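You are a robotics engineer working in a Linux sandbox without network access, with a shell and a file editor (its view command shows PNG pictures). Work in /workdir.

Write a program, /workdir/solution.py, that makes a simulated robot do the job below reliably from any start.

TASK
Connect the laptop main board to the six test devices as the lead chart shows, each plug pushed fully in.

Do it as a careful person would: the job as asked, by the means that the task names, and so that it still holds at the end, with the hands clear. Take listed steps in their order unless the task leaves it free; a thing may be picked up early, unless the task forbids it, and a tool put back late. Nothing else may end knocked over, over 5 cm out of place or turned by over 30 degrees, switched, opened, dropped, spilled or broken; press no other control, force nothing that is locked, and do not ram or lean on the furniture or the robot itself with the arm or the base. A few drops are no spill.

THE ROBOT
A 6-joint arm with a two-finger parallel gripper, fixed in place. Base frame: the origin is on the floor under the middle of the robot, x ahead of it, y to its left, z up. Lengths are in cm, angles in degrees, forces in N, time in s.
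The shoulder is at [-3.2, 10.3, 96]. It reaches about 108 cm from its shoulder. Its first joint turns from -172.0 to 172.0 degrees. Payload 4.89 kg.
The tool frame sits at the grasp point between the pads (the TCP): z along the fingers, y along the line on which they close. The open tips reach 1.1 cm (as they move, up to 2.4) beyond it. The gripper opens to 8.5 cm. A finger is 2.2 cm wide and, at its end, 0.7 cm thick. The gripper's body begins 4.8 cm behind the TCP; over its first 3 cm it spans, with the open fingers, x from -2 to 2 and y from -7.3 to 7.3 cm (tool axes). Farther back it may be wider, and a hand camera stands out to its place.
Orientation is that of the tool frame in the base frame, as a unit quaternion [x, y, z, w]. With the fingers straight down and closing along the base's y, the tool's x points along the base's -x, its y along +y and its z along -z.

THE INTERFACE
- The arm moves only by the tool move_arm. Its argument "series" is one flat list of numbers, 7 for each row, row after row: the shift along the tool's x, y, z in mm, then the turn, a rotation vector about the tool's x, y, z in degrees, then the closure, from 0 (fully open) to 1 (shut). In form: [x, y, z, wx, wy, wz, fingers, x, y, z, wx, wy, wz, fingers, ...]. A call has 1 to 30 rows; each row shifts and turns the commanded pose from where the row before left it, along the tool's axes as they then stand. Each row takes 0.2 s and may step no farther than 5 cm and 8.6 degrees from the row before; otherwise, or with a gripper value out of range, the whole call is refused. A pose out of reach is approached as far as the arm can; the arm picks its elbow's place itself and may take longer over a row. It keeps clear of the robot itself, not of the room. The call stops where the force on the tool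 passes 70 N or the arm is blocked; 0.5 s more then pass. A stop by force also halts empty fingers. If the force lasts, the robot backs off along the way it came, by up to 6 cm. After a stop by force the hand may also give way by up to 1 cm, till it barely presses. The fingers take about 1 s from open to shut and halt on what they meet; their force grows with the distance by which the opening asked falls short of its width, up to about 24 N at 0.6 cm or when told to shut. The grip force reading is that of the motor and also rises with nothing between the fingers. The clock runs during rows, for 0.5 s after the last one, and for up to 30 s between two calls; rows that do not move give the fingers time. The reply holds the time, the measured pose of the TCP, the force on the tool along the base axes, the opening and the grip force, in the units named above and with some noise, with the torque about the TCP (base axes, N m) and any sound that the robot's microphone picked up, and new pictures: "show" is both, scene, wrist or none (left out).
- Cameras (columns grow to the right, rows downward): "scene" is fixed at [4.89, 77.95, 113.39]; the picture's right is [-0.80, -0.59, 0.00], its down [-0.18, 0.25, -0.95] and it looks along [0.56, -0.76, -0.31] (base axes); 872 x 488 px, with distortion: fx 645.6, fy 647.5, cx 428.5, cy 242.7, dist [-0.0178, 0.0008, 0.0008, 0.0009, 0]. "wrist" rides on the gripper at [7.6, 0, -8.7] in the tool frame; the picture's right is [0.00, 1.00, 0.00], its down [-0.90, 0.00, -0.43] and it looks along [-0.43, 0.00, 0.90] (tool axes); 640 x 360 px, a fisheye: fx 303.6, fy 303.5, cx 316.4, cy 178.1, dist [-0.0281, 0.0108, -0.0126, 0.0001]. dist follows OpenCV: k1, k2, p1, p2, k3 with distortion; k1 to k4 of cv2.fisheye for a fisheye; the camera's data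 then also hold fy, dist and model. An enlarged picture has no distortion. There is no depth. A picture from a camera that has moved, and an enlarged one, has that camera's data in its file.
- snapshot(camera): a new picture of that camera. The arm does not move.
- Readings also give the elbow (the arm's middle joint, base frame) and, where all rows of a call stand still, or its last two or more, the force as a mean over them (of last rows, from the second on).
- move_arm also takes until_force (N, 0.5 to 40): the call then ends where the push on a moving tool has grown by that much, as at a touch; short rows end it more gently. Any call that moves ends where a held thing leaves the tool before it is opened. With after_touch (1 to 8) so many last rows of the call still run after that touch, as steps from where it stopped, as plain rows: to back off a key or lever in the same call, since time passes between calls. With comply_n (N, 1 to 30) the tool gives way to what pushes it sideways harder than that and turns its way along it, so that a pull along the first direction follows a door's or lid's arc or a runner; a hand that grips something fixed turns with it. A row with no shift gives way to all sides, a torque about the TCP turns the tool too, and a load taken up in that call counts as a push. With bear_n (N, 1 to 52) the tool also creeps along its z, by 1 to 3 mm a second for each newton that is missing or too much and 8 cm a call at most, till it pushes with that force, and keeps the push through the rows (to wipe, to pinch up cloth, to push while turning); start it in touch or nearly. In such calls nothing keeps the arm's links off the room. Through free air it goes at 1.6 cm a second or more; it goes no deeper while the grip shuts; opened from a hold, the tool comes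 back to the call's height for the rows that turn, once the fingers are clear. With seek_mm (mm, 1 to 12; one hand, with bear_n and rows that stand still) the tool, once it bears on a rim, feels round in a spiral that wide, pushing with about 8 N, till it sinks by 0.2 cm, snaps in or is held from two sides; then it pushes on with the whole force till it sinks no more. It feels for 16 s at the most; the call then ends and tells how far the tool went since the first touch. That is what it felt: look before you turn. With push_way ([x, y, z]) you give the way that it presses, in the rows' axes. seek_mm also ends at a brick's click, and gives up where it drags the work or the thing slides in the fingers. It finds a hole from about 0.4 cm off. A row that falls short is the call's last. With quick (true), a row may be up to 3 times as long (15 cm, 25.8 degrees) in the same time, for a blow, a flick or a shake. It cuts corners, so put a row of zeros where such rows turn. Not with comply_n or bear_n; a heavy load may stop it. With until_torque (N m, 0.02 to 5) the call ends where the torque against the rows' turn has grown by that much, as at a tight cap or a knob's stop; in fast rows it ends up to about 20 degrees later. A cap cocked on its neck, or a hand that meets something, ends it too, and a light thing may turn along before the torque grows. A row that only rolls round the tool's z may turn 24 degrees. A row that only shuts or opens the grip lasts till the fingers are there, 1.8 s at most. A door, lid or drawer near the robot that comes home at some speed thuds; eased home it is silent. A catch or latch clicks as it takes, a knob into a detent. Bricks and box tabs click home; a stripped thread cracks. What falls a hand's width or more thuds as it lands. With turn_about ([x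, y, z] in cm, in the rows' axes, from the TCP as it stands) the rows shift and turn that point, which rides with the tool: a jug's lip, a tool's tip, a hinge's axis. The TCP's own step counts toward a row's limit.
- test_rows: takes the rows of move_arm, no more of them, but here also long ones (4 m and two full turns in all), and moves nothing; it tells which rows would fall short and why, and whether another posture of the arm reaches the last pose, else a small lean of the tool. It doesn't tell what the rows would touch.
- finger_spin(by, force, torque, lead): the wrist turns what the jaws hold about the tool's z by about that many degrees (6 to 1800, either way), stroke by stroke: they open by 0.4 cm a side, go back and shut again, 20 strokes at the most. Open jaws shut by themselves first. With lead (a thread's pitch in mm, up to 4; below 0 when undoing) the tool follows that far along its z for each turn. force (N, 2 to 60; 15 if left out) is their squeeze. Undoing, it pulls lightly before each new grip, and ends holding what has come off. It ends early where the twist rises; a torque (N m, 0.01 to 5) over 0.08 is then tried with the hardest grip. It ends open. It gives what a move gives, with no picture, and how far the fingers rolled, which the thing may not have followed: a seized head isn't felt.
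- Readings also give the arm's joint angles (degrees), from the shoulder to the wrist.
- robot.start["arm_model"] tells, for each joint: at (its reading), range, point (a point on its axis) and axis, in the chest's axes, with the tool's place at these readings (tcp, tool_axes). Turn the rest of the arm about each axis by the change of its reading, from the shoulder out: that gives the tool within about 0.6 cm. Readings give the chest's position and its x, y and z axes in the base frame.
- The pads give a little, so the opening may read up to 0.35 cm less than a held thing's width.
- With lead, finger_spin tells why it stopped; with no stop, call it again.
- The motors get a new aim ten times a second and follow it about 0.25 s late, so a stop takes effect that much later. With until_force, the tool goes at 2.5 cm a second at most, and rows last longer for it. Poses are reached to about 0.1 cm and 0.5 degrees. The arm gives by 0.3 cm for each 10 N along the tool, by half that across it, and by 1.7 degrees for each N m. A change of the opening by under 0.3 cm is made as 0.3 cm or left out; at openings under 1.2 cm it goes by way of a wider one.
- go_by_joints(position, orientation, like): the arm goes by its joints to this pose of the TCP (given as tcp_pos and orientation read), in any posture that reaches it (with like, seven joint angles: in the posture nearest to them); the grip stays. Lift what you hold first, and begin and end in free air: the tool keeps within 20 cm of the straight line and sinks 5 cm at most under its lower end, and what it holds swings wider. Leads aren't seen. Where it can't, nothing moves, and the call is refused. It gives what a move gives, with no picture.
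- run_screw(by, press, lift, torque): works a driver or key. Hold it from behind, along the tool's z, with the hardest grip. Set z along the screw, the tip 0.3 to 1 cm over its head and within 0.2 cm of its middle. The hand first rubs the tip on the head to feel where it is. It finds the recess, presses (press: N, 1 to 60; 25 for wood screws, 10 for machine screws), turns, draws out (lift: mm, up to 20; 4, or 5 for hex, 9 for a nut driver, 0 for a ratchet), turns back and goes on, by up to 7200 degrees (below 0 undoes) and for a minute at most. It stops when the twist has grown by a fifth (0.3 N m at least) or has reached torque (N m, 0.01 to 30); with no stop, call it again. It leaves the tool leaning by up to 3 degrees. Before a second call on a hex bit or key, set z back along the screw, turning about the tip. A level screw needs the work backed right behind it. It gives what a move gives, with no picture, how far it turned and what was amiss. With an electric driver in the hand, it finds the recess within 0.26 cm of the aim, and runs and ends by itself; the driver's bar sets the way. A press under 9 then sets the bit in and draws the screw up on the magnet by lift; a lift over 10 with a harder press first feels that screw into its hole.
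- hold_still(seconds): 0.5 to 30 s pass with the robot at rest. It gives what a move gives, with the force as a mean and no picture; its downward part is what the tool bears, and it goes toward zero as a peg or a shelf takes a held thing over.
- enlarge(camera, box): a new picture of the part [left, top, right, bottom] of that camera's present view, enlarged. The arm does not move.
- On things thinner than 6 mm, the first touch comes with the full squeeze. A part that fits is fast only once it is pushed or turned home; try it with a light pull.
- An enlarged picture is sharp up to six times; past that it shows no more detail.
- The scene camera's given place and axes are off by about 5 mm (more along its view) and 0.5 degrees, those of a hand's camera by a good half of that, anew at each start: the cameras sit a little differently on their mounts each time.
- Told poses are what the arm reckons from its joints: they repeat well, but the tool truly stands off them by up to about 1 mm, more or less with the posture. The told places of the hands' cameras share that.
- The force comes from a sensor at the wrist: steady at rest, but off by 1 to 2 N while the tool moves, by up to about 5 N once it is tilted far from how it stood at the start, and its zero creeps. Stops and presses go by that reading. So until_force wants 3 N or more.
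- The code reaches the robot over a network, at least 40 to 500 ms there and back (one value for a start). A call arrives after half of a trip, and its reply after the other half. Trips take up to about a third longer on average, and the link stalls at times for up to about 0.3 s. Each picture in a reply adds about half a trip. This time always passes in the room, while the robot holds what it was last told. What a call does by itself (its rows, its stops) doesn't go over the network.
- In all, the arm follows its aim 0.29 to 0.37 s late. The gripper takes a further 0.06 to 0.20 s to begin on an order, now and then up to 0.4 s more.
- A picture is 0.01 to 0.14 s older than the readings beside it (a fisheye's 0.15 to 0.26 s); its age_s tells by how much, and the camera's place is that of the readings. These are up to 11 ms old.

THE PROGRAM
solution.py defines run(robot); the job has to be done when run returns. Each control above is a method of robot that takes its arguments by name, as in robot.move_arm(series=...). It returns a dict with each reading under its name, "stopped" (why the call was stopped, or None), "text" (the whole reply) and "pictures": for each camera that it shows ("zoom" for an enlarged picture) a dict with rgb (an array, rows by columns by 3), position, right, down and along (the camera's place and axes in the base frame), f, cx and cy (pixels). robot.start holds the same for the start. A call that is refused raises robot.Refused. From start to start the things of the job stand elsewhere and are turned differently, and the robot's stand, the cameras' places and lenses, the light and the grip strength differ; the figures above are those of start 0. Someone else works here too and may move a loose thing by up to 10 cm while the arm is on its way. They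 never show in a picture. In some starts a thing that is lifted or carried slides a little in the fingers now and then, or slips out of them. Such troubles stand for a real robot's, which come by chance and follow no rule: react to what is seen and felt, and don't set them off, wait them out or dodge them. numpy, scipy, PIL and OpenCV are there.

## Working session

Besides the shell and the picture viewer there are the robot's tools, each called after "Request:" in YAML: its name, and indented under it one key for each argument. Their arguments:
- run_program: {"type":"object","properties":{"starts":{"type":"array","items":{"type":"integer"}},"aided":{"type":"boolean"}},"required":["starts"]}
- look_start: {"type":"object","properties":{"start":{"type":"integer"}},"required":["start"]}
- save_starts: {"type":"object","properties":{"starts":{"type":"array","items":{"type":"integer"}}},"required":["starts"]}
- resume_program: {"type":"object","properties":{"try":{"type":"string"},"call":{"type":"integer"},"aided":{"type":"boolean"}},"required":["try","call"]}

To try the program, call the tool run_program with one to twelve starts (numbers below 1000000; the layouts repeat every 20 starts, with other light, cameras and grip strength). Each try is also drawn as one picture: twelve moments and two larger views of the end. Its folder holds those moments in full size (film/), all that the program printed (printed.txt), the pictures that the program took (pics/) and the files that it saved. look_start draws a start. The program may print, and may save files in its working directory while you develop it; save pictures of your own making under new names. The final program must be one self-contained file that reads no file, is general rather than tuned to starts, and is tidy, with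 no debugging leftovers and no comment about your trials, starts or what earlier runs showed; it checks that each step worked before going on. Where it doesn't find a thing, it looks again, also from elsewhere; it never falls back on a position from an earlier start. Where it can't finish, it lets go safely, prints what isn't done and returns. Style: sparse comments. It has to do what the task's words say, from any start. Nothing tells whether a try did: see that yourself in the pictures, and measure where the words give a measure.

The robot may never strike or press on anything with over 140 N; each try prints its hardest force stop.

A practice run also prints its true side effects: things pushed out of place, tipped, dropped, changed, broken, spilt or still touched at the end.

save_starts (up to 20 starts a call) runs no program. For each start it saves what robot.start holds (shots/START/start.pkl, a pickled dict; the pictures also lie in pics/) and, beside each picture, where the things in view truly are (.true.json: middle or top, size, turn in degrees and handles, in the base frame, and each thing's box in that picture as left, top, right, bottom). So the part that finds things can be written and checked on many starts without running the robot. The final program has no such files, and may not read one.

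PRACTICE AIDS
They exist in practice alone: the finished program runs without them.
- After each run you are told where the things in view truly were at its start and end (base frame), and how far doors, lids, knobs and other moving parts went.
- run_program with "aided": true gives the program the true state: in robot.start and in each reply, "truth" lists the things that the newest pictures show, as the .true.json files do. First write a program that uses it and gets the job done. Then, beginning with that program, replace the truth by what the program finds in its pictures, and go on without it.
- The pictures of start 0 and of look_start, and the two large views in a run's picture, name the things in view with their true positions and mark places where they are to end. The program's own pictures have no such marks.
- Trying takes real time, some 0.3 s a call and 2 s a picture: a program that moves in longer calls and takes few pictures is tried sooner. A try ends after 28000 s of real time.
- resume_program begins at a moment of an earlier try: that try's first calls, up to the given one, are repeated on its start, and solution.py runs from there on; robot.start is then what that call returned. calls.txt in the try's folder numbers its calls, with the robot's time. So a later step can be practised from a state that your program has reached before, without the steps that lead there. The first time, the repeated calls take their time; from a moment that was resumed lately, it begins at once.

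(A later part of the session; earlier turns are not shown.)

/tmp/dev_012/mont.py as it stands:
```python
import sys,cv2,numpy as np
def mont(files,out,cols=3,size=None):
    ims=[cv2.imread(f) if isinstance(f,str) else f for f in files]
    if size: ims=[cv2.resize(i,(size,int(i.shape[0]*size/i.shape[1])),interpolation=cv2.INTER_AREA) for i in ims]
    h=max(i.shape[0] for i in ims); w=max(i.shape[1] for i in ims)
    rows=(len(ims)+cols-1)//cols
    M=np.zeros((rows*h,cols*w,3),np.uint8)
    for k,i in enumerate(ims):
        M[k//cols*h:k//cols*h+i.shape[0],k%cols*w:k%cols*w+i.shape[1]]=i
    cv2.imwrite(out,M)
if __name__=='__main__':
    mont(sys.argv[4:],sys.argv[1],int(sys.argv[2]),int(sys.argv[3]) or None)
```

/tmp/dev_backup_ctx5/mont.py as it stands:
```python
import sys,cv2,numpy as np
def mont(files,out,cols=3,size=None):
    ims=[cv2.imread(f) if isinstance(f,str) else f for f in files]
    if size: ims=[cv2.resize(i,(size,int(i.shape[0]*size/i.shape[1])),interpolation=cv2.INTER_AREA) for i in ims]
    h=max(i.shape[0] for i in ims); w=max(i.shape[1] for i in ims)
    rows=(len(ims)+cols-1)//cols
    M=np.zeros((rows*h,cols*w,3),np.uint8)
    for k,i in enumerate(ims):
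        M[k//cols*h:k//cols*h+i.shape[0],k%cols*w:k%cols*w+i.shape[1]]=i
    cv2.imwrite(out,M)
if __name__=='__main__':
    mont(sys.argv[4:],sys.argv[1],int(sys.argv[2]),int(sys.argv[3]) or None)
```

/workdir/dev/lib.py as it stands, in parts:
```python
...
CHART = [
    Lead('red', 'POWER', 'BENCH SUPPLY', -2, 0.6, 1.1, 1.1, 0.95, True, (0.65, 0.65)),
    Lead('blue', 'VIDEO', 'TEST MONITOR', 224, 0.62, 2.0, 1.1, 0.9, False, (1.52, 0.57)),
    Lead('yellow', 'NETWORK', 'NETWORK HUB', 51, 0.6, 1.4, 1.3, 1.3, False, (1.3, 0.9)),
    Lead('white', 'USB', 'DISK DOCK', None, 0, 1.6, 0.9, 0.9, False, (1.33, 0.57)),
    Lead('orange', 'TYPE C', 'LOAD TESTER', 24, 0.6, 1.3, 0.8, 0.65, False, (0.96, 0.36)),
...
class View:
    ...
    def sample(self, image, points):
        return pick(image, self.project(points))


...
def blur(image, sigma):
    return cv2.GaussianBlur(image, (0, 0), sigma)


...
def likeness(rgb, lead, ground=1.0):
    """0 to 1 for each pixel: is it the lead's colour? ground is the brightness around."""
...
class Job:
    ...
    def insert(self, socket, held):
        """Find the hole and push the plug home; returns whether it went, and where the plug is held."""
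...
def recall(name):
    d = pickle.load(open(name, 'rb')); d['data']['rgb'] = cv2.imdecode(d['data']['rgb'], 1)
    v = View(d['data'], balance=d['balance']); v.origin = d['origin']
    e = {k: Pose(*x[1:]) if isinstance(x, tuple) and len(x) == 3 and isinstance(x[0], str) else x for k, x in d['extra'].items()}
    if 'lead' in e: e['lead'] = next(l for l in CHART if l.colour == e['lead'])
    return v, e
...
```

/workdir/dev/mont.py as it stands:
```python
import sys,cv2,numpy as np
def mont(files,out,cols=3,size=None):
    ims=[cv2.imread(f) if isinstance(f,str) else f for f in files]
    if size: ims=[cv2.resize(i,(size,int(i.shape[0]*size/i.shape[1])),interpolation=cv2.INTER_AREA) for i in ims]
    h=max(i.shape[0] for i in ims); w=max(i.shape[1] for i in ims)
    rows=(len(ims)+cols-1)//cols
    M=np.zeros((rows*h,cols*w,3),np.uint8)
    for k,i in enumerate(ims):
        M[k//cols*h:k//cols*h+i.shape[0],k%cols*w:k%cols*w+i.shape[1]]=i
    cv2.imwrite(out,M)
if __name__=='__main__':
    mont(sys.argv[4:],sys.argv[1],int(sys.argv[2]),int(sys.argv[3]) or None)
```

View /workdir/v/a.png

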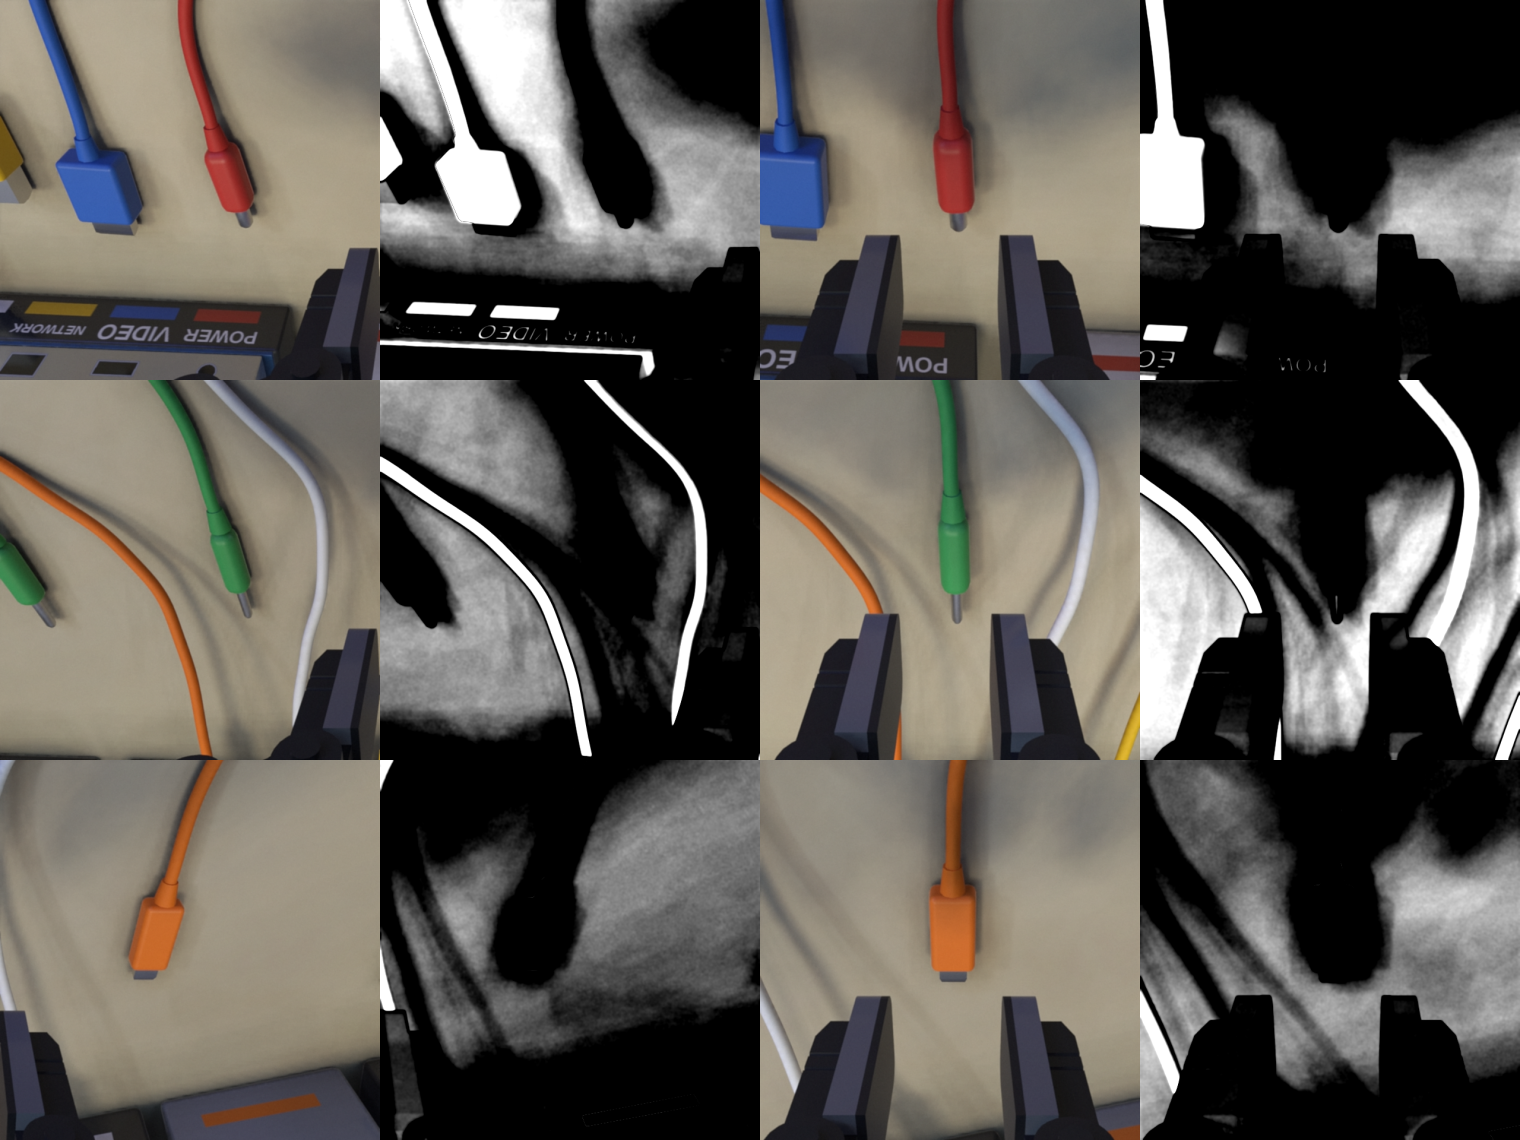

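```bash
cd /workdir && sed -n '280,287p;304,312p;345,361p;368,380p;416,520p' runs/025_start544407/log.txt | grep -v "    push" | cut -c1-170
```

```text
  put down [ 64.   -17.85  74.4 ][ 0.1 -0.   0. ]
d102_plan d103_plan d104_plan
  offer BENCH SUPPLY [60.38 44.45 74.55][148.1  -0.    0. ] score 0.95 cramped 0.00 buries 0.00
  offer TEST MONITOR [67.8  33.16 74.55][ 0.1 -0.   0. ] score 0.87 cramped 0.12 buries 0.00
  offer NETWORK HUB [64.74 41.95 74.55][ 6.1 -0.   0. ] score 0.76 cramped 0.19 buries 0.00
  offer LOAD TESTER [ 66.55 -21.9   74.55][-21.9  -0.    0. ] score 0.94 cramped 0.00 buries 0.00
  offer TEST SPEAKER [ 66.79 -11.95  74.55][-31.9  -0.    0. ] score 0.94 cramped 0.00 buries 0.00
===== TEST SPEAKER green t 520.80
    relaxed [-0.19  0.6   0.24] -0.15
check TEST SPEAKER -0.05 [0.05 0.01 0.  ][-0.1  0.2  0. ] 0.97 d109_check
d110_plan d111_plan d112_plan
  offer BENCH SUPPLY [60.28 44.45 74.55][148.1  -0.    0. ] score 0.94 cramped 0.00 buries 0.00
  offer TEST MONITOR [67.7  33.11 74.55][ 0.1 -0.   0. ] score 0.86 cramped 0.12 buries 0.00
  offer NETWORK HUB [64.79 41.8  74.55][ 4.1 -0.   0. ] score 0.76 cramped 0.17 buries 0.00
  offer LOAD TESTER [ 71.96 -26.09  74.55][-29.9  -0.    0. ] score 0.95 cramped 0.05 buries 0.00
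===== TEST MONITOR blue t 574.40
d126_plan d127_plan d128_plan
  offer BENCH SUPPLY [63.55 27.35 74.55][174.1  -0.    0. ] score 0.94 cramped 0.38 buries 0.00
  offer TEST MONITOR [66.9  28.2  74.55][-3.9 -0.   0. ] score 0.97 cramped 0.29 buries 0.00
  offer LOAD TESTER [ 71.96 -26.09  74.55][-29.9  -0.    0. ] score 0.95 cramped 0.06 buries 0.00
===== LOAD TESTER orange t 659.50
  approach (20, np.float64(20.0))
inspect [ 72.16 -26.09  74.4 ][-31.9  -0.    0. ] -> [ 72.08 -26.1   74.39][-30.1  -0.7  -0.6] 0.88 d129_look d130_look
  down [-0.04 -0.02 -0.05] [-0.1 -0.3 -0.9] 3.89
  grip 1.60 24.60 [-6.39 -7.28  0.66]
  cable 0.00 0.03 0.06 0.09 0.12 0.15 0.18 0.21 0.24
  down [0.04 0.03 0.01] [ 0.  -0.3 -0.1] 1.43
  grip 0.25 24.90 [-0.28 -0.24 -0.06]
d134_plan d135_plan d136_plan
  offer BENCH SUPPLY [63.6  27.3  74.55][176.1  -0.    0. ] score 0.94 cramped 0.38 buries 0.00
  offer TEST MONITOR [66.85 28.2  74.55][-3.9 -0.   0. ] score 0.97 cramped 0.29 buries 0.00
  offer LOAD TESTER [ 71.16 -26.29  74.55][-33.9  -0.    0. ] score 0.77 cramped 0.34 buries 0.00
===== TEST MONITOR blue t 696.40
STOP stopped in row 5: the force on the tool changed by as much as was asked; the commanded pose now lies on the row's line, as far along as the tool got [60.92 28.65 77.
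  down [ 0.06 -0.02  0.5 ] [-0.5  0.9  0.8] 1.51
d140_plan d141_plan d142_plan
  offer BENCH SUPPLY [63.65 27.35 74.55][174.1  -0.    0. ] score 0.94 cramped 0.41 buries 0.00
  offer TEST MONITOR [66.95 28.25 74.55][-3.9 -0.   0. ] score 0.97 cramped 0.30 buries 0.00
  offer LOAD TESTER [ 71.46 -26.44  74.55][-33.9  -0.    0. ] score 0.77 cramped 0.33 buries 0.00
===== BENCH SUPPLY red t 724.80
  approach None
d143_plan d144_plan d145_plan
  offer BENCH SUPPLY [59.04 37.95 74.55][174.1  -0.    0. ] score 0.88 cramped 0.02 buries 0.00
  offer TEST MONITOR [66.9  28.25 74.55][-5.9 -0.   0. ] score 0.97 cramped 0.31 buries 0.00
  offer LOAD TESTER [ 71.21 -26.29  74.55][-33.9  -0.    0. ] score 0.78 cramped 0.33 buries 0.00
===== BENCH SUPPLY red t 733.20
    relaxed [-0.95  0.67 -0.76] 0.00
check TEST MONITOR 0.04 [-0.04  0.03 -0.01][-0.2  0.3  0. ] 0.99 d158_check
d159_plan d160_plan d161_plan
  offer LOAD TESTER [ 71.21 -26.29  74.55][-33.9  -0.    0. ] score 0.78 cramped 0.32 buries 0.00
===== LOAD TESTER orange t 849.40
  approach (28, np.float64(0.0))
inspect [ 72.36 -27.14  74.4 ][-35.9  -0.    0. ] -> [ 72.16 -26.99  74.38][-35.3  -0.4   1.1] 0.88 d162_look d163_look
  room [0.54 0.   0.5  0.5 ] [0.   0.53 0.   0.79 0.   0.55 0.   0.7 ]
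d164_plan d165_plan d166_plan
  offer LOAD TESTER [ 71.21 -26.29  74.55][-33.9  -0.    0. ] score 0.76 cramped 0.35 buries 0.00
===== LOAD TESTER orange t 864.00
  approach (28, np.float64(0.0))
inspect [ 72.31 -27.14  74.4 ][-35.9  -0.    0. ] -> [ 72.08 -26.95  74.46][-34.8  -1.2  -0.1] 0.87 d167_look d168_look
  room [ 0.58 -0.45  0.5   0.5 ] [0.01 0.58 0.02 0.82 0.01 0.53 0.   0.75]
d169_plan d170_plan d171_plan
  offer LOAD TESTER [ 71.46 -26.44  74.55][-33.9  -0.    0. ] score 0.78 cramped 0.32 buries 0.00
d172_plan d173_plan d174_plan d175_plan
d176_plan d177_plan d178_plan
check DISK DOCK 0.25 [-0.25  0.14  0.  ][-0.1  0.   0. ] 0.35 d179_check
check LOAD TESTER -0.00 [ 0.   -0.02  0.  ][ 0. -0. -0.] 0.06 d180_check
check TEST SPEAKER -0.06 [0.06 0.01 0.01][-0.1  0.2  0. ] 0.96 d181_check
check AUDIO -0.09 [ 0.09  0.   -0.01][ 0. -0.  0.] 0.93 d182_check
check TYPE C -0.06 [ 0.06  0.01 -0.01][-0.1  0.1  0. ] 0.95 d183_check
check USB -0.08 [ 0.08  0.01 -0.  ][-0.1 -0.2  0.1] 0.95 d184_check
check NETWORK -0.09 [ 0.09 -0.02 -0.02][-0.  -0.1  0. ] 0.94 d185_check
check VIDEO -0.07 [ 0.07 -0.01 -0.  ][-0.1  0.2  0.1] 0.95 d186_check
check POWER 0.06 [-0.06  0.01  0.  ][-0.  0. -0.] 0.06 d187_check
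check BENCH SUPPLY -0.04 [ 0.04  0.02 -0.  ][-0.   0.  -0.1] 0.68 d188_check
check TEST MONITOR 0.03 [-0.03  0.01 -0.01][-0.2  0.3  0. ] 0.99 d189_check
check NETWORK HUB 0.00 [-0.   -0.   -0.01][ 0.  0. -0.] 0.96 d190_check
d191_plan d192_plan d193_plan
  offer LOAD TESTER [ 71.46 -26.44  74.55][-33.9  -0.    0. ] score 0.77 cramped 0.33 buries 0.00
d194_plan d195_plan d196_plan d197_plan
  offer POWER [64.7  33.   74.55][ 4.1 -0.   0. ] score 0.65 cramped 0.26 buries 0.00
  offer DISK DOCK [72.17  6.31 74.55][ 0.1 -0.   0. ] score 0.68 cramped 0.03 buries 0.00
  offer LOAD TESTER [72.18 -0.19 74.55][-3.9 -0.   0. ] score 0.61 cramped 0.50 buries 0.00
===== POWER red t 946.50
  approach (13, np.float64(-0.0))
inspect [64.9  33.15 74.55][ 6.1 -0.   0. ] -> [65.02 32.88 74.46][2.8 1.4 0. ] 0.87 d198_look d199_look
  room [0.  0.  0.5 0.5] [0.   0.   0.   0.   0.   0.02 0.   0.02]
  down [ 0.01 -0.04  0.03] [ 0.   0.1 -1.3] 1.99
  grip 1.12 25.00 [-0.1   0.2  -1.01]
  at grip [ 0.06 -0.02  0.  ][-0.  0. -0.] 0.33 d200_grip
  snagged? 0.43
  put down [65.45 29.85 74.55][ 0.1 -0.   0. ]
d201_plan d202_plan d203_plan d204_plan
  offer POWER [65.5  30.   74.55][-23.9  -0.    0. ] score 0.95 cramped 0.00 buries 0.00
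  offer DISK DOCK [72.18  3.71 74.55][-1.9 -0.   0. ] score 0.64 cramped 0.62 buries 0.00
  offer LOAD TESTER [72.08 -0.19 74.55][-1.9 -0.   0. ] score 0.60 cramped 0.47 buries 0.00
===== POWER red t 975.40
  approach (13, np.float64(0.0))
inspect [65.9  29.9  74.55][-23.9  -0.    0. ] -> [65.58 30.03 74.59][-25.1  -0.4  -0. ] 1.00 d205_look d206_look
  room [0.22 0.   0.25 0.5 ] [0.26 0.   0.19 0.   0.37 0.   0.29 0.  ]
  down [ 0.02 -0.02  0.22] [ 1.6 -0.2  4.3] 1.85
  grip 1.12 24.50 [2.51 1.31 5.03]
  at grip [ 0.36 -0.04  0.  ][ 0.  0. -0.] 1.00 d207_grip
  snagged? 0.00
  in hand [ 0.34 -0.01  0.  ][ 0.  0. -0.] 0.89 d208_hand
  snagged? 0.02
  slid [-0.33 -0.01  0.08]
    relaxed [-1.1   0.21 -0.88] -0.30
check POWER -0.01 [ 0.01 -0.02 -0.01][0.2 0.  0. ] 0.86 d209_check
d210_plan d211_plan d212_plan d213_plan
  offer DISK DOCK [72.17  6.41 74.55][ 0.1 -0.   0. ] score 0.68 cramped 0.03 buries 0.00
===== DISK DOCK white t 1037.10
  approach (13, np.float64(-0.0))
inspect [72.17  6.41 74.55][ 0.1 -0.   0. ] -> [71.4   6.8  76.18][-6.2 -4.4 -3.4] 0.48 d214_look d215_look
d216_plan d217_plan d218_plan d219_plan
  offer DISK DOCK [72.18  3.66 74.55][-5.9 -0.   0. ] score 0.64 cramped 0.56 buries 0.00
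  offer LOAD TESTER [72.18 -0.19 74.55][-1.9 -0.   0. ] score 0.60 cramped 0.49 buries 0.00
===== DISK DOCK white t 1056.40
  approach (13, np.float64(0.0))
inspect [72.18  3.66 74.55][-5.9 -0.   0. ] -> [71.31  3.61 75.22][-2.2  2.2 -2. ] 0.47 d220_look d221_look
d222_plan d223_plan d224_plan d225_plan
  offer LOAD TESTER [72.08 -0.19 74.55][-3.9 -0.   0. ] score 0.59 cramped 0.46 buries 0.00
===== LOAD TESTER orange t 1075.80
  approach (13, np.float64(0.0))
inspect [72.08 -0.19 74.55][-3.9 -0.   0. ] -> [72.02  0.29 75.44][-2.3  0.2 -0.4] 0.14 d226_look d227_look
d228_plan d229_plan d230_plan d231_plan
d232_plan d233_plan d234_plan
check DISK DOCK 0.29 [-0.29  0.14  0.  ][-0.1  0.1  0. ] 0.36 d235_check
check LOAD TESTER 0.00 [-0.    0.08 -0.  ][ 0.  0. -0.] 0.05 d236_check
check TEST SPEAKER -0.04 [ 0.04 -0.01  0.  ][-0.1  0.2  0. ] 0.96 d237_check
check AUDIO -0.09 [ 0.09  0.01 -0.01][-0. -0.  0.] 0.92 d238_check
check TYPE C -0.03 [ 0.03  0.   -0.01][-0.1 -0.   0. ] 0.96 d239_check
check USB -0.07 [ 0.07 -0.01  0.  ][-0.2 -0.2  0.1] 0.95 d240_check
check NETWORK -0.07 [ 0.07 -0.   -0.02][-0.  -0.2  0. ] 0.94 d241_check
check VIDEO -0.02 [ 0.02 -0.01 -0.01][-0.1  0.1  0.1] 0.96 d242_check
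check POWER 0.01 [-0.01  0.01 -0.  ][-0.3  0.  -0. ] 0.68 d243_check
check BENCH SUPPLY -0.03 [ 0.03  0.01 -0.  ][ 0.2 -0.  -0.1] 0.69 d244_check
check TEST MONITOR 0.08 [-0.08  0.04 -0.01][-0.3  0.1  0. ] 0.85 d245_check
check NETWORK HUB -0.02 [ 0.02  0.   -0.01][-0.   0.1 -0. ] 1.00 d246_check
```

```bash
cd /workdir && R=runs/025_start544407; sed -n '181,207p;228,249p' $R/log.txt | cut -c1-150; ls $R/*plan.jpg | sed 's/.*\///' | tr '\n' ' '
```

```text
===== POWER red t 311.50
  approach (13, np.float64(-0.0))
inspect [66.86 21.2  74.55][10.1 -0.   0. ] -> [66.79 21.21 74.55][11.  -0.3  0. ] 1.00 d065_look d066_look
  room [0.06 0.   0.5  0.5 ] [0.03 0.03 0.02 0.01 0.03 0.03 0.02 0.01]
  down [-0.02 -0.05  0.04] [-0.1  1.2 -0.2] 2.16
  grip 1.12 24.60 [-0.1   0.91 -0.31]
  at grip [0.01 0.   0.  ][-0.  0.  0.] 1.00 d067_grip
  snagged? 0.00
  in hand [-0.04 -0.01  0.  ][-0.  0.  0.] 1.00 d068_hand
  snagged? 0.02
    push [0.01 0.01] 0.81 [-1.4   0.07 -1.08] False 1.09
    push [0.01 0.01] 0.59 [-6.76 -0.04  1.04] False 1.09
    push [0.01 0.04] 0.46 [-10.72  -1.23   0.5 ] False 1.09
    push [-0. -0.] 0.04 [-10.34  -0.64   1.03] True 1.09
    push [0.01 0.01] -0.05 [-12.3   -1.24  -0.15] True 1.09
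    push [0.01 0.01] -0.05 [-18.43  -1.     0.97] True 1.09
    relaxed [-0.89  0.01 -0.27] -0.06
check POWER -0.11 [ 0.11 -0.01 -0.01][0.1 0.1 0. ] 0.91 d069_check
d070_plan d071_plan d072_plan
  offer BENCH SUPPLY [66.85 25.95 74.55][36.1 -0.   0. ] score 0.94 cramped 0.00 buries 0.00
  offer TEST MONITOR [67.6  32.91 74.55][-1.9 -0.   0. ] score 0.96 cramped 0.00 buries 0.00
  offer NETWORK HUB [64.69 41.75 74.55][ 0.1 -0.   0. ] score 0.97 cramped 0.01 buries 0.00
  offer DISK DOCK [ 64.96 -26.8   74.55][-11.9  -0.    0. ] score 0.84 cramped 0.00 buries 0.00
  offer LOAD TESTER [ 63.4  -21.35  74.55][-9.9 -0.   0. ] score 0.94 cramped 0.00 buries 0.00
  offer TEST SPEAKER [63.59 -8.75 74.55][ 8.1 -0.   0. ] score 0.92 cramped 0.00 buries 0.00
  offer AUDIO [63.93 -2.05 74.55][ 0.1 -0.   0. ] score 0.93 cramped 0.00 buries 0.00
===== AUDIO green t 359.20
  offer BENCH SUPPLY [66.9  26.   74.55][34.1 -0.   0. ] score 0.94 cramped 0.00 buries 0.00
  offer TEST MONITOR [67.5  32.96 74.55][ 0.1 -0.   0. ] score 0.97 cramped 0.00 buries 0.00
  offer NETWORK HUB [64.84 41.85 74.55][ 0.1 -0.   0. ] score 0.97 cramped 0.00 buries 0.00
  offer DISK DOCK [ 65.11 -26.85  74.55][-13.9  -0.    0. ] score 0.86 cramped 0.00 buries 0.00
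  offer LOAD TESTER [ 63.65 -21.35  74.55][-19.9  -0.    0. ] score 0.94 cramped 0.00 buries 0.00
  offer TEST SPEAKER [ 66.74 -11.95  74.55][-31.9  -0.    0. ] score 0.94 cramped 0.00 buries 0.00
===== BENCH SUPPLY red t 410.10
  approach (13, np.float64(-0.0))
inspect [66.9  26.05 74.55][36.1 -0.   0. ] -> [66.95 26.09 74.55][35.7  0.8 -0. ] 0.97 d081_look d082_look
  room [ 1.2  -0.45  0.5   0.25] [0.48 0.84 0.54 0.75 0.38 0.85 0.44 0.75]
  cable 0.00 0.03 0.06 0.09 0.12 0.16 0.18 0.21 0.24
  down [0.06 0.07 0.05] [ 0.2  0.7 -0.1] 1.51
  grip 0.31 21.20 [ 0.04  0.4  -0.22]
  put down [66.95 29.5  74.55][ 0.1 -0.   0. ]
d086_plan d087_plan d088_plan
  offer BENCH SUPPLY [60.33 44.45 74.55][148.1  -0.    0. ] score 0.95 cramped 0.00 buries 0.00
  offer TEST MONITOR [67.7  33.11 74.55][ 0.1 -0.   0. ] score 0.86 cramped 0.12 buries 0.00
  offer NETWORK HUB [64.69 41.9  74.55][ 4.1 -0.   0. ] score 0.77 cramped 0.18 buries 0.00
  offer DISK DOCK [ 65.01 -26.85  74.55][-13.9  -0.    0. ] score 0.86 cramped 0.00 buries 0.00
  offer LOAD TESTER [ 63.5  -21.35  74.55][-19.9  -0.    0. ] score 0.93 cramped 0.00 buries 0.00
  offer TEST SPEAKER [ 66.64 -11.95  74.55][-31.9  -0.    0. ] score 0.93 cramped 0.00 buries 0.00
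===== DISK DOCK white t 442.60
d014_plan.jpg d015_plan.jpg d016_plan.jpg d022_plan.jpg d023_plan.jpg d024_plan.jpg d030_plan.jpg d031_plan.jpg d032_plan.jpg d038_plan.jpg d039_plan.jpg d040_plan.jpg d046_plan.jpg d047_plan.jpg d048_plan.jpg d054_plan.jpg d055_plan.jpg d056_plan.jpg d062_plan.jpg d063_plan.jpg d064_plan.jpg d070_plan.jpg d071_plan.jpg d072_plan.jpg d078_plan.jpg d079_plan.jpg d080_plan.jpg d086_plan.jpg d087_plan.jpg d088_plan.jpg d094_plan.jpg d095_plan.jpg d096_plan.jpg d102_plan.jpg d103_plan.jpg d104_plan.jpg d110_plan.jpg d111_plan.jpg d112_plan.jpg d118_plan.jpg d119_plan.jpg d120_plan.jpg d126_plan.jpg d127_plan.jpg d128_plan.jpg d134_plan.jpg d135_plan.jpg d136_plan.jpg d140_plan.jpg d141_plan.jpg d142_plan.jpg d143_plan.jpg d144_plan.jpg d145_plan.jpg d151_plan.jpg d152_plan.jpg d153_plan.jpg d159_plan.jpg d160_plan.jpg d161_plan.jpg d164_plan.jpg d165_plan.jpg d166_plan.jpg d169_plan.jpg d170_plan.jpg d171_plan.jpg d172_plan.jpg d173_plan.jpg d174_plan.jpg d175_plan.jpg d176_plan.jpg d177_plan.jpg d178_plan.jpg d191_plan.jpg d192_plan.jpg d193_plan.jpg d194_plan.jpg d195_plan.jpg d196_plan.jpg d197_plan.jpg d201_plan.jpg d202_plan.jpg d203_plan.jpg d204_plan.jpg d210_plan.jpg d211_plan.jpg d212_plan.jpg d213_plan.jpg d216_plan.jpg d217_plan.jpg d218_plan.jpg d219_plan.jpg d222_plan.jpg d223_plan.jpg d224_plan.jpg d225_plan.jpg d228_plan.jpg d229_plan.jpg d230_plan.jpg d231_plan.jpg d232_plan.jpg d233_plan.jpg d234_plan.jpg 
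```

```bash
cd /workdir && R=runs/025_start544407; python3 dev/mont.py v/a.png 4 400 $R/d078_plan.jpg $R/d080_plan.jpg $R/d083_cable.jpg $R/d084_cable.jpg $R/d085_cable.jpg $R/d086_plan.jpg $R/d102_plan.jpg $R/d110_plan.jpg $R/d129_look.jpg $R/d130_look.jpg $R/d131_cable.jpg $R/d132_cable.jpg; ls $R/*cable.jpg
```

```text
runs/025_start544407/d019_cable.jpg
runs/025_start544407/d020_cable.jpg
runs/025_start544407/d021_cable.jpg
runs/025_start544407/d059_cable.jpg
runs/025_start544407/d060_cable.jpg
runs/025_start544407/d061_cable.jpg
runs/025_start544407/d083_cable.jpg
runs/025_start544407/d084_cable.jpg
runs/025_start544407/d085_cable.jpg
runs/025_start544407/d099_cable.jpg
runs/025_start544407/d100_cable.jpg
runs/025_start544407/d101_cable.jpg
runs/025_start544407/d115_cable.jpg
runs/025_start544407/d116_cable.jpg
runs/025_start544407/d117_cable.jpg
runs/025_start544407/d131_cable.jpg
runs/025_start544407/d132_cable.jpg
runs/025_start544407/d133_cable.jpg
runs/025_start544407/d139_cable.jpg
```

View /workdir/v/a.png

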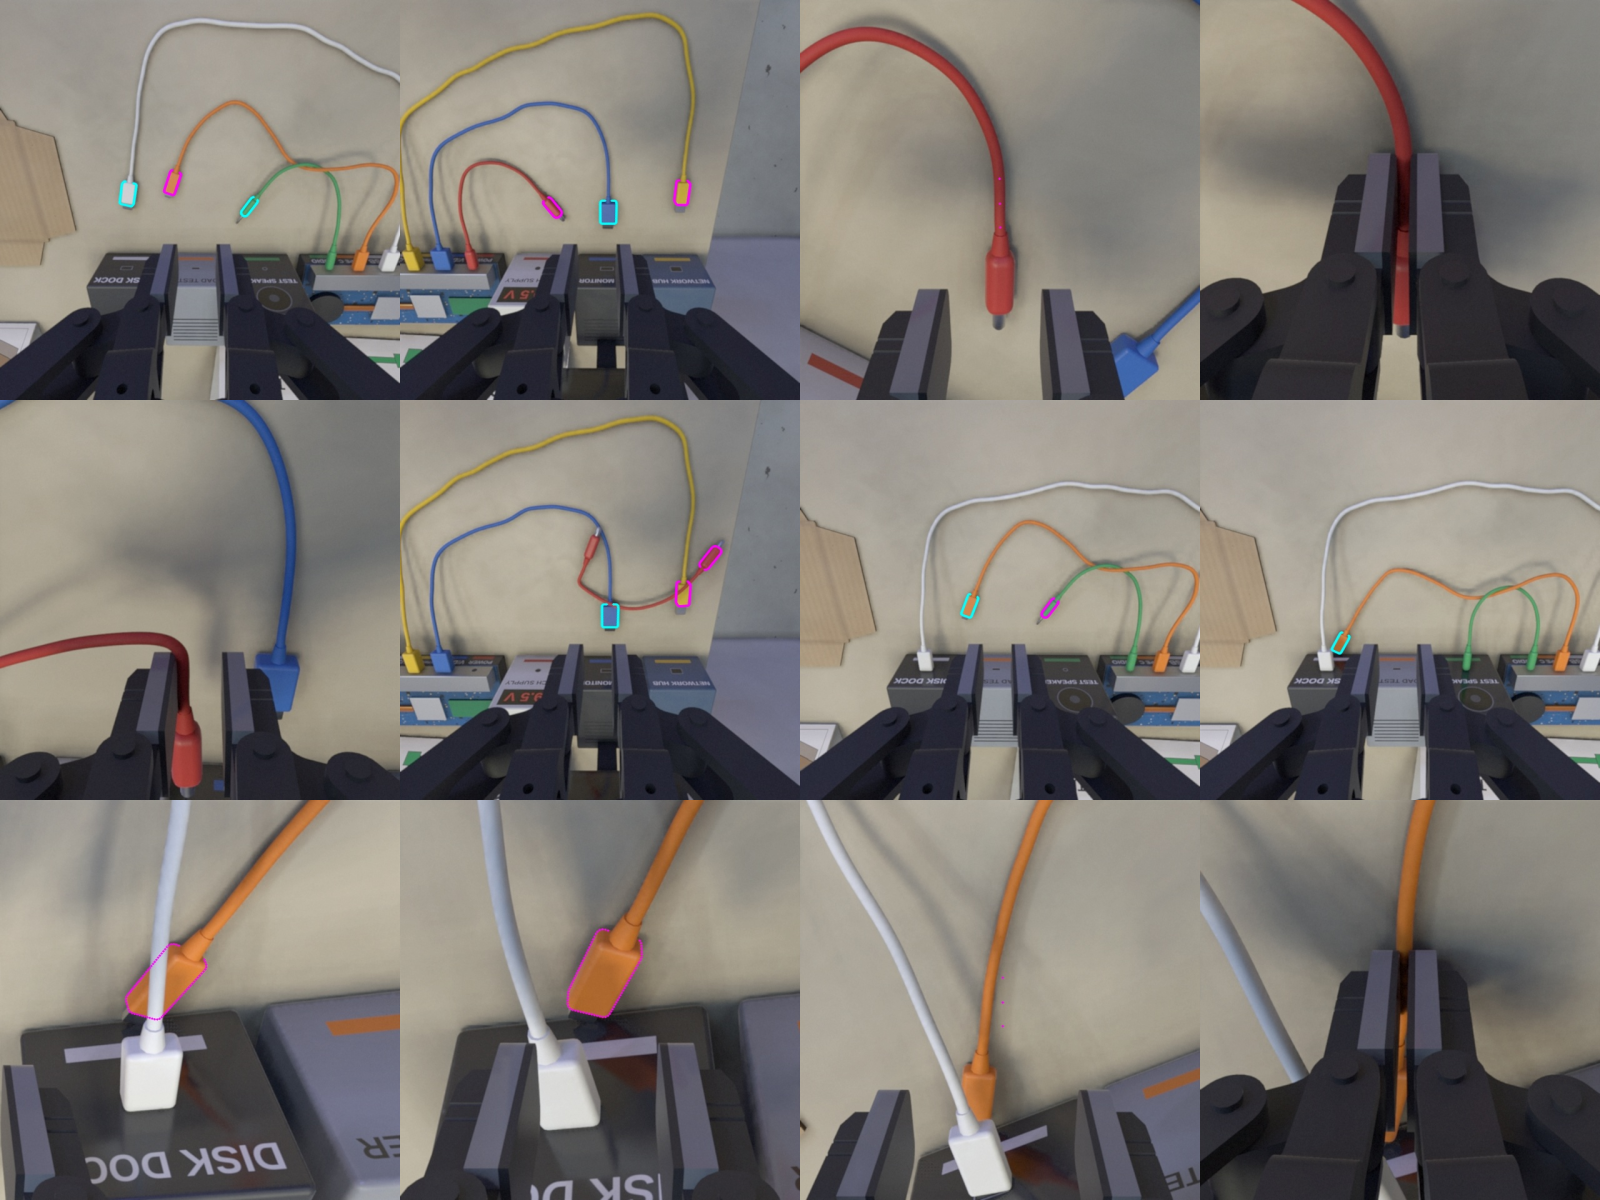

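```bash
cd /workdir && cat > /tmp/wb.py <<'E'
import sys,glob; sys.path.insert(0,'dev')
from lib import *
rows=[]
for d in sorted(glob.glob('runs/01[679]_*')+glob.glob('runs/02[245]_*')):
    fs=sorted(glob.glob(d+'/d*_look.pkl'))
    ps=[];wh=[]
    for f in fs:
        v,e=recall(f); rgb=cv2.resize(v.rgb,None,fx=.25,fy=.25,interpolation=cv2.INTER_AREA)
        ps.append(np.percentile(rgb[...,2],80))
        if e['lead'].colour=='white':
            c=v.sample(blur(v.rgb,4),e['plug']([[0,0,0.4]]))[0,]; wh.append(np.r_[c.ravel(),ps[-1]])
    wh=np.median(wh,0)
    rows.append((max(ps),d[5:],min(ps),np.median(ps),wh))
for r in sorted(rows)[::-1][:14]+sorted(rows)[:6]: print(f'{r[1]:18s} p80 max {r[0]:.2f} min {r[2]:.2f} med {r[3]:.2f} white',r[4], f'{r[4][2]/r[4][3]:.2f} {r[4][2]/r[4][0]:.2f}')
print(np.percentile([r[4][2]/r[4][3] for r in rows],[0,5,50,100]),np.percentile([r[4][2]/r[4][0] for r in rows],[0,5,50,100]))
E
time python3 /tmp/wb.py
```

```text
024_start31013     p80 max 1.36 min 0.95 med 1.17 white [1.48 1.62 1.89 1.19] 1.58 1.27
022_start10142     p80 max 1.36 min 0.81 med 1.16 white [1.46 1.57 1.79 1.18] 1.52 1.23
024_start108007    p80 max 1.36 min 0.92 med 1.20 white [1.49 1.64 1.96 1.23] 1.60 1.32
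025_start544407    p80 max 1.35 min 0.84 med 1.17 white [1.04 1.11 1.23 1.12] 1.09 1.17
024_start20002     p80 max 1.34 min 0.86 med 1.05 white [1.36 1.46 1.72 1.12] 1.54 1.26
022_start11246     p80 max 1.28 min 0.84 med 1.04 white [1.35 1.45 1.69 1.11] 1.53 1.25
017_start62        p80 max 1.27 min 0.82 med 1.02 white [1.36 1.45 1.69 1.14] 1.48 1.25
016_start24        p80 max 1.27 min 0.90 med 1.05 white [1.41 1.52 1.77 1.14] 1.55 1.25
024_start330033    p80 max 1.27 min 0.89 med 1.06 white [1.33 1.43 1.65 1.09] 1.51 1.24
019_start104       p80 max 1.27 min 0.87 med 1.06 white [1.39 1.5  1.73 1.13] 1.53 1.25
025_start577704    p80 max 1.27 min 0.89 med 1.05 white [1.34 1.43 1.66 1.11] 1.49 1.24
022_start9034      p80 max 1.26 min 0.88 med 1.05 white [1.34 1.47 1.67 1.07] 1.57 1.24
025_start610012    p80 max 1.26 min 0.78 med 1.05 white [1.29 1.4  1.64 1.08] 1.52 1.26
025_start588806    p80 max 1.26 min 0.90 med 1.11 white [1.45 1.58 1.87 1.2 ] 1.56 1.29
022_start2305      p80 max 1.01 min 0.73 med 0.90 white [1.19 1.27 1.48 0.98] 1.52 1.24
022_start5615      p80 max 1.04 min 0.82 med 0.96 white [1.21 1.3  1.51 0.98] 1.54 1.25
016_start31        p80 max 1.06 min 0.80 med 0.91 white [1.3  1.4  1.63 1.01] 1.61 1.25
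019_start101       p80 max 1.06 min 0.84 med 0.93 white [1.25 1.35 1.56 1.  ] 1.56 1.25
017_start57        p80 max 1.07 min 0.80 med 0.97 white [1.23 1.33 1.57 1.01] 1.56 1.28
019_start103       p80 max 1.08 min 0.72 med 0.91 white [1.18 1.28 1.45 0.97] 1.50 1.23
[1.09 1.49 1.55 1.64] [1.17 1.22 1.25 1.32]
real	0m45.889s
user	0m38.941s
sys	0m2.751s
```

```bash
cd /workdir && cat > /tmp/wb2.py <<'E'
import sys,glob; sys.path.insert(0,'dev')
from lib import *
from multiprocessing import Pool
W=CHART[3]
def one(f):
    v,e=recall(f); rgb=blur(v.rgb,1.5)
    out=[]
    for q in (None,80,88):
        g=1.0 if q is None else max(1.0,np.percentile(rgb[...,2],q))
        m=likeness(rgb,W,g)
        sure=rgb[...,2]/np.maximum(rgb[...,0],.05)>1.15
        out.append((float((m*~sure).mean()),float((m*sure).mean())))
    return f,e['lead'].colour,out
fs=sorted(glob.glob('runs/01[79]_*/d*_look.pkl')+glob.glob('runs/02[245]_*/d*_look.pkl'))
with Pool(4) as p: R=p.map(one,fs)
import pickle; pickle.dump(R,open('/tmp/wb2.pkl','wb'))
A=np.array([r[2] for r in R])
for k in range(3):
    print(k,'false',np.percentile(A[:,k,0],[50,90,99,100]).round(4)*100,'true sum',A[:,k,1].mean()*100)
for k in (1,2):
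  for i in np.argsort(-A[:,k,0])[:6]: print(k,R[i][0],R[i][1],(A[i].ravel()*100).round(1))
E
nproc; time python3 /tmp/wb2.py
```

```text
2
0 false [ 0.    3.28 25.43 48.7 ] true sum 1.0757943640686505
1 false [0.   0.   0.1  1.37] true sum 0.9231612465256568
2 false [0.   0.   0.02 0.47] true sum 0.8725609052680785
1 runs/022_start10142/d114_look.pkl green [3.6 1.2 1.4 0.8 0.5 0.5]
1 runs/022_start10142/d050_look.pkl green [1.3 0.1 1.3 0.1 0.4 0. ]
1 runs/022_start8919/d034_look.pkl orange [0.9 0.1 0.7 0.1 0.  0.1]
1 runs/025_start544407/d168_look.pkl orange [7.5 4.5 0.5 3.8 0.  3.2]
1 runs/025_start544407/d163_look.pkl orange [5.  4.3 0.5 3.8 0.  3.3]
1 runs/025_start544407/d147_look.pkl red [3.6 0.2 0.4 0.  0.  0. ]
2 runs/022_start10142/d114_look.pkl green [3.6 1.2 1.4 0.8 0.5 0.5]
2 runs/022_start10142/d050_look.pkl green [1.3 0.1 1.3 0.1 0.4 0. ]
2 runs/024_start219019/d104_look.pkl white [0.1 4.6 0.1 4.3 0.1 4.1]
2 runs/024_start219019/d112_look.pkl orange [0.1 0.4 0.1 0.4 0.1 0.3]
2 runs/024_start20002/d042_look.pkl yellow [0.1 1.4 0.1 1.4 0.1 1.4]
2 runs/017_start53/d050_look.pkl yellow [0. 0. 0. 0. 0. 0.]
real	1m42.522s
user	3m10.763s
sys	0m11.400s
```

```bash
cd /workdir && cat dev/resume.py dev/build.py dev/ed.py; cat /tmp/r3.py 2>/dev/null; grep -h "^lost" runs/0[12]*/log.txt | sort | uniq -c; grep -h -A1 "  cable" runs/0*/log.txt | grep -c down;  grep -h -A2 "  cable" runs/0*/log.txt | grep "  grip" | cut -c1-12 | sort | uniq -c; grep "check NETWORK " runs/025_start533314/log.txt; python3 dev/events.py runs/025_start533314 runs/025_start500013 runs/025_start511133 runs/025_start522209| cut -c1-150
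```

```text
def restore(robot, folder, done):
    import re
    robot.start = dict(robot.start, pictures=robot.snapshot(camera='wrist')['pictures'])
    job = Job(robot)
    log = open(f'/workdir/runs/{folder}/log.txt').read().splitlines()
    nums = lambda l: [float(x) for x in re.findall(r'-?\d+\.?\d*', re.sub(r'd\d+_\w+', '', l))]
    m = max((nums(l) for l in log if l.startswith('mount')), key=lambda m: m[3])
    job.arm.mount, job.arm.balance = np.array(m[:3]), np.array(m[4:7])
    b = nums([l for l in log if l.startswith('board')][-1])
    job.board = Pose(np.array(b[:3]), turn(*b[3:6]))
    for l in log:
        if l.startswith('socket') and nums(l)[6] > 0.8:
            lead = next(c for c in CHART if c.colour == l.split()[1]); n = nums(l)
            name = lead.port if abs(n[1] - b[1]) < 11 else lead.device
            job.sockets.append(Socket(lead, name, Pose(np.array(n[:3]), turn(*n[3:6])), None, done(name)))
    job.arm.closure = 1 - job.arm.width / 8.5 if job.arm.reply['finger_force'] < 10 else 1.0
    return job
import sys,re
parts=['p1_vision.py','p2_find.py','p3_arm.py','p4_job.py']
src=''.join(open('/workdir/dev/'+p).read() for p in parts)
open('/workdir/dev/lib.py','w').write(src+open('/workdir/dev/dbg.py').read())
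if 'final' in sys.argv:
    src=''.join(l for l in src.splitlines(True) if not l.rstrip().endswith('#D'))
else:
    src+=open('/workdir/dev/dbg.py').read()
    for f in sys.argv[1:]: src+=open(f).read()
compile(src,'solution.py','exec')
open('/workdir/solution.py','w').write(src)
print(len(src.splitlines()),'lines')
class Ed:
    def __init__(self, p): self.p='/workdir/dev/'+p; self.s=open(self.p).read()
    def rep(self,a,b):
        assert self.s.count(a)==1,(self.s.count(a),a)
        self.s=self.s.replace(a,b)
    def cut(self,a,b,new):
        i=self.s.index(a); j=self.s.index(b,i)
        self.s=self.s[:i]+new+self.s[j:]
    def __enter__(self): return self
    def __exit__(self,t,*a):
        if t is None: open(self.p,'w').write(self.s)


def run(robot):
    job = restore(robot, '022_start8919', lambda n: n not in ('TEST SPEAKER',))
    arm = job.arm
    _, e = recall('/workdir/runs/022_start8919/d108_hand.pkl')
    s = next(s for s in job.sockets if s.name == 'TEST SPEAKER')
    s.pose, held0, lead = recall('/workdir/runs/022_start8919/d114_check.pkl')[1]['socket'], e['held'], s.lead
    arm.closure = 1.0
    for yaw, pitch in ((0, 0), (0, 2.5), (0, -2.5), (2, 0), (-2, 0)):
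        tip = Pose(np.array([BODY / 2 + 1.0, 0, 0]), np.eye(3))
        goal = s.seat(lead.nose + 0.25).nudged([0, 0, 0.04, 0, 0, 0]) * tip * Pose(np.zeros(3), turn(yaw, pitch)) * tip.inverse()
        arm.home_in(goal * held0.inverse())
        arm.send([], rest=2)
        say('=== yaw, pitch', yaw, pitch, arm.pose * held0)
        job.push(s, held0)
        arm.shift(-(lead.nose + 1.0) * s.pose.R[:, 0], step=0.4, rest=2)
    arm.move(s.seat(lead.nose + 0.8) * held0.inverse(), step=1, rest=2)
    say(job.insert(s, held0)[0])
      1 lost 0.00
12
      1   grip 0.25 
      1   grip 0.30 
      4   grip 0.31 
      2   grip 0.32 
      3   grip 0.36 
      1   grip 0.53 
check NETWORK -0.08 [ 0.08 -0.02 -0.02][-0.  -0.1  0. ] 0.96 d045_check
check NETWORK HUB -0.06 [ 0.06  0.02 -0.02][-0.1 -0.1 -0. ] 0.97 d085_check
check NETWORK -0.02 [ 0.02 -0.05 -0.01][ 0.2  0.1 -0.1] 0.95 d116_check
check NETWORK HUB -0.03 [ 0.03  0.04 -0.02][-0.1 -0.   0. ] 0.99 d121_check
## runs/025_start533314 mount [ 0.02 -0.16  0.4 ] 0.81 [12 socket looks 12
USB white t 307.80
        room [0.18 0.   0.25 0.5 ] [0.28 0
      down [-0.01 -0.02  0.24] [-0.5 -0.2  5.3] 2.60
      grip 1.61 40.50 [0.56 2.31 5.63]
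      at grip [ 0.19 -0.03  0.14][-0.3  5.   0.2] 0.68 d059_grip
      in hand [ 0.17 -0.04  0.11][-0.4  4.5  0.5] 1.00 d060_hand
      slid [-0.19 -0.04 -0.07]
## runs/025_start500013 mount [0.11 0.19 0.21] 0.81 [127.  socket looks 12
USB white t 272.60
      0 pushes
        room [0.68 0.   0.5  0.5 ] [0.   0
      at grip [ 0.04  0.14 -0.03][ 0.3  2.5 -0.3] 0.77 d059_grip
      put down [63.   14.99 74.49][-0.1 -0.   0. ]
USB white t 303.30
        room [0.56 0.   0.5  0.5 ] [0.   0
      at grip [0.53 0.01 0.01][-0.3  1.   0.5] 1.00 d065_grip
      in hand [ 0.48 -0.02  0.11][-0.4  0.3  0.5] 1.00 d066_hand
      slid [-0.49 -0.02  0.  ]
NETWORK HUB yellow t 585.90
      0 pushes
        room [0.13 0.   0.5  0.25] [0.   0
      STOP stopped in row 4: the force on the tool changed by as much as was asked; the commanded pose now
      down [-0.49 -0.12  1.52] [-5.3 -0.1  4.3] 2.37
NETWORK HUB yellow t 603.80
      0 pushes
        room [0.16 0.   0.5  0.25] [0.   0
      STOP stopped in row 4: the force on the tool changed by as much as was asked; the commanded pose now
      down [-0.14 -0.    0.59] [0.3 1.3 2.2] 2.39
      cable 0.36 0.38 0.37 0.34 0.33 0.31 0.36 0.35 0.39
      put down [70.51 19.95 74.69][-0.1 -0.   0. ]
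NETWORK HUB yellow t 636.80
      check USB 0.72 [-0.72 -0.01 -0.  ][ 0.2 -0.  -0. ] 0.46 d134_check
      check NETWORK 0.54 [-0.54 -0.03 -0.  ][-0.   0.   0.1] 0.11 d135_check
NETWORK yellow t 752.50
      down [0.04 0.   0.23] [2.6 0.4 5.9] 2.29
      grip 1.40 36.10 [2.8  1.79 6.54]
      at grip [-0.05  0.02  0.1 ][ 0.1  1.1 -0.1] 0.76 d154_grip
      check NETWORK HUB 0.17 [-0.17 -0.14  0.  ][ 1.7  0.1 -0.4] 0.96 d168_check
      forces [29.25  2.87  3.86]
## runs/025_start511133 mount [0.26 0.12 0.15] 0.86 [122.  socket looks 12
USB white t 271.20
      0 pushes
        room [ 0.68 -0.45  0.5   0.5 ] [0.
      at grip [0.04 0.05 0.05][-0.3  1.4  0.4] 0.78 d059_grip
      put down [72.02 15.47 74.51][-0.1 -0.   0. ]
USB white t 302.80
      0 pushes
      inspect [71.02 16.26 74.51][ 3.9 -0.   0. ] -> [70.94 16.28 74.74][ 4.  -6.6 -1.8] 1.00 d063_look d064_look offer [70.77, 16.07]
        room [ 1.18 -0.45  0.5   0.5 ] [0.
      down [ 0.07 -0.03  0.18] [0.8 0.9 4.7] 2.60
      grip 1.59 25.60 [1.08 1.05 4.83]
      at grip [ 0.19 -0.05 -0.15][ 0.  -6.5  0. ] 0.64 d065_grip
      snagged? 0.18
      put down [67.52 19.77 74.51][-0.1 -0.   0. ]
USB white t 608.00
      0 pushes
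        room [ 1.04 -0.45  0.25  0.25] [0.
      cable 0.17 0.26 0.36 0.39 0.38 0.32 0.31 0.23 0.24
      down [-0.01 -0.01  0.22] [-1.4  0.7  7.9] 1.48
      grip 0.32 25.40 [-0.62 -2.11  7.57]
      put down [63.02 13.02 74.51][-0.1 -0.   0. ]
      STOP stopped in row 2: the force on the tool changed by as much as was asked; the commanded pose now
USB white t 636.30
        room [0.72 0.   0.5  0.25] [0.1  0
      down [-0.03  0.02  0.23] [-1.3  0.9  6. ] 2.36
      grip 1.59 25.60 [-0.74 -0.98  5.86]
      check NETWORK 0.75 [-0.75  0.01  0.  ][-0. -0. -0.] 0.16 d136_check
## runs/025_start522209 mount [-0.06  0.11  0.35] 0.68 [13 socket looks 12
VIDEO blue t 273.20
      0 pushes
      grip 2.12 40.80 [-1.11  0.29  5.79]
      at grip [-0.21  0.04  0.08][-0.   3.1  0.1] 0.17 d051_grip
      put down [66.06 28.19 74.48][ 0.1 -0.   0. ]
      STOP stopped in row 2: the force on the tool changed by as much as was asked; the commanded pose now
POWER red t 304.60
      forces [24.26  2.09  2.01]
VIDEO blue t 365.90
        room [1.01 0.   0.25 0.5 ] [1.03 0
      down [ 0.02 -0.01  0.13] [-0.7 -1.1  4.8] 2.96
      grip 2.00 40.30 [-1.31  1.3   5.49]
```

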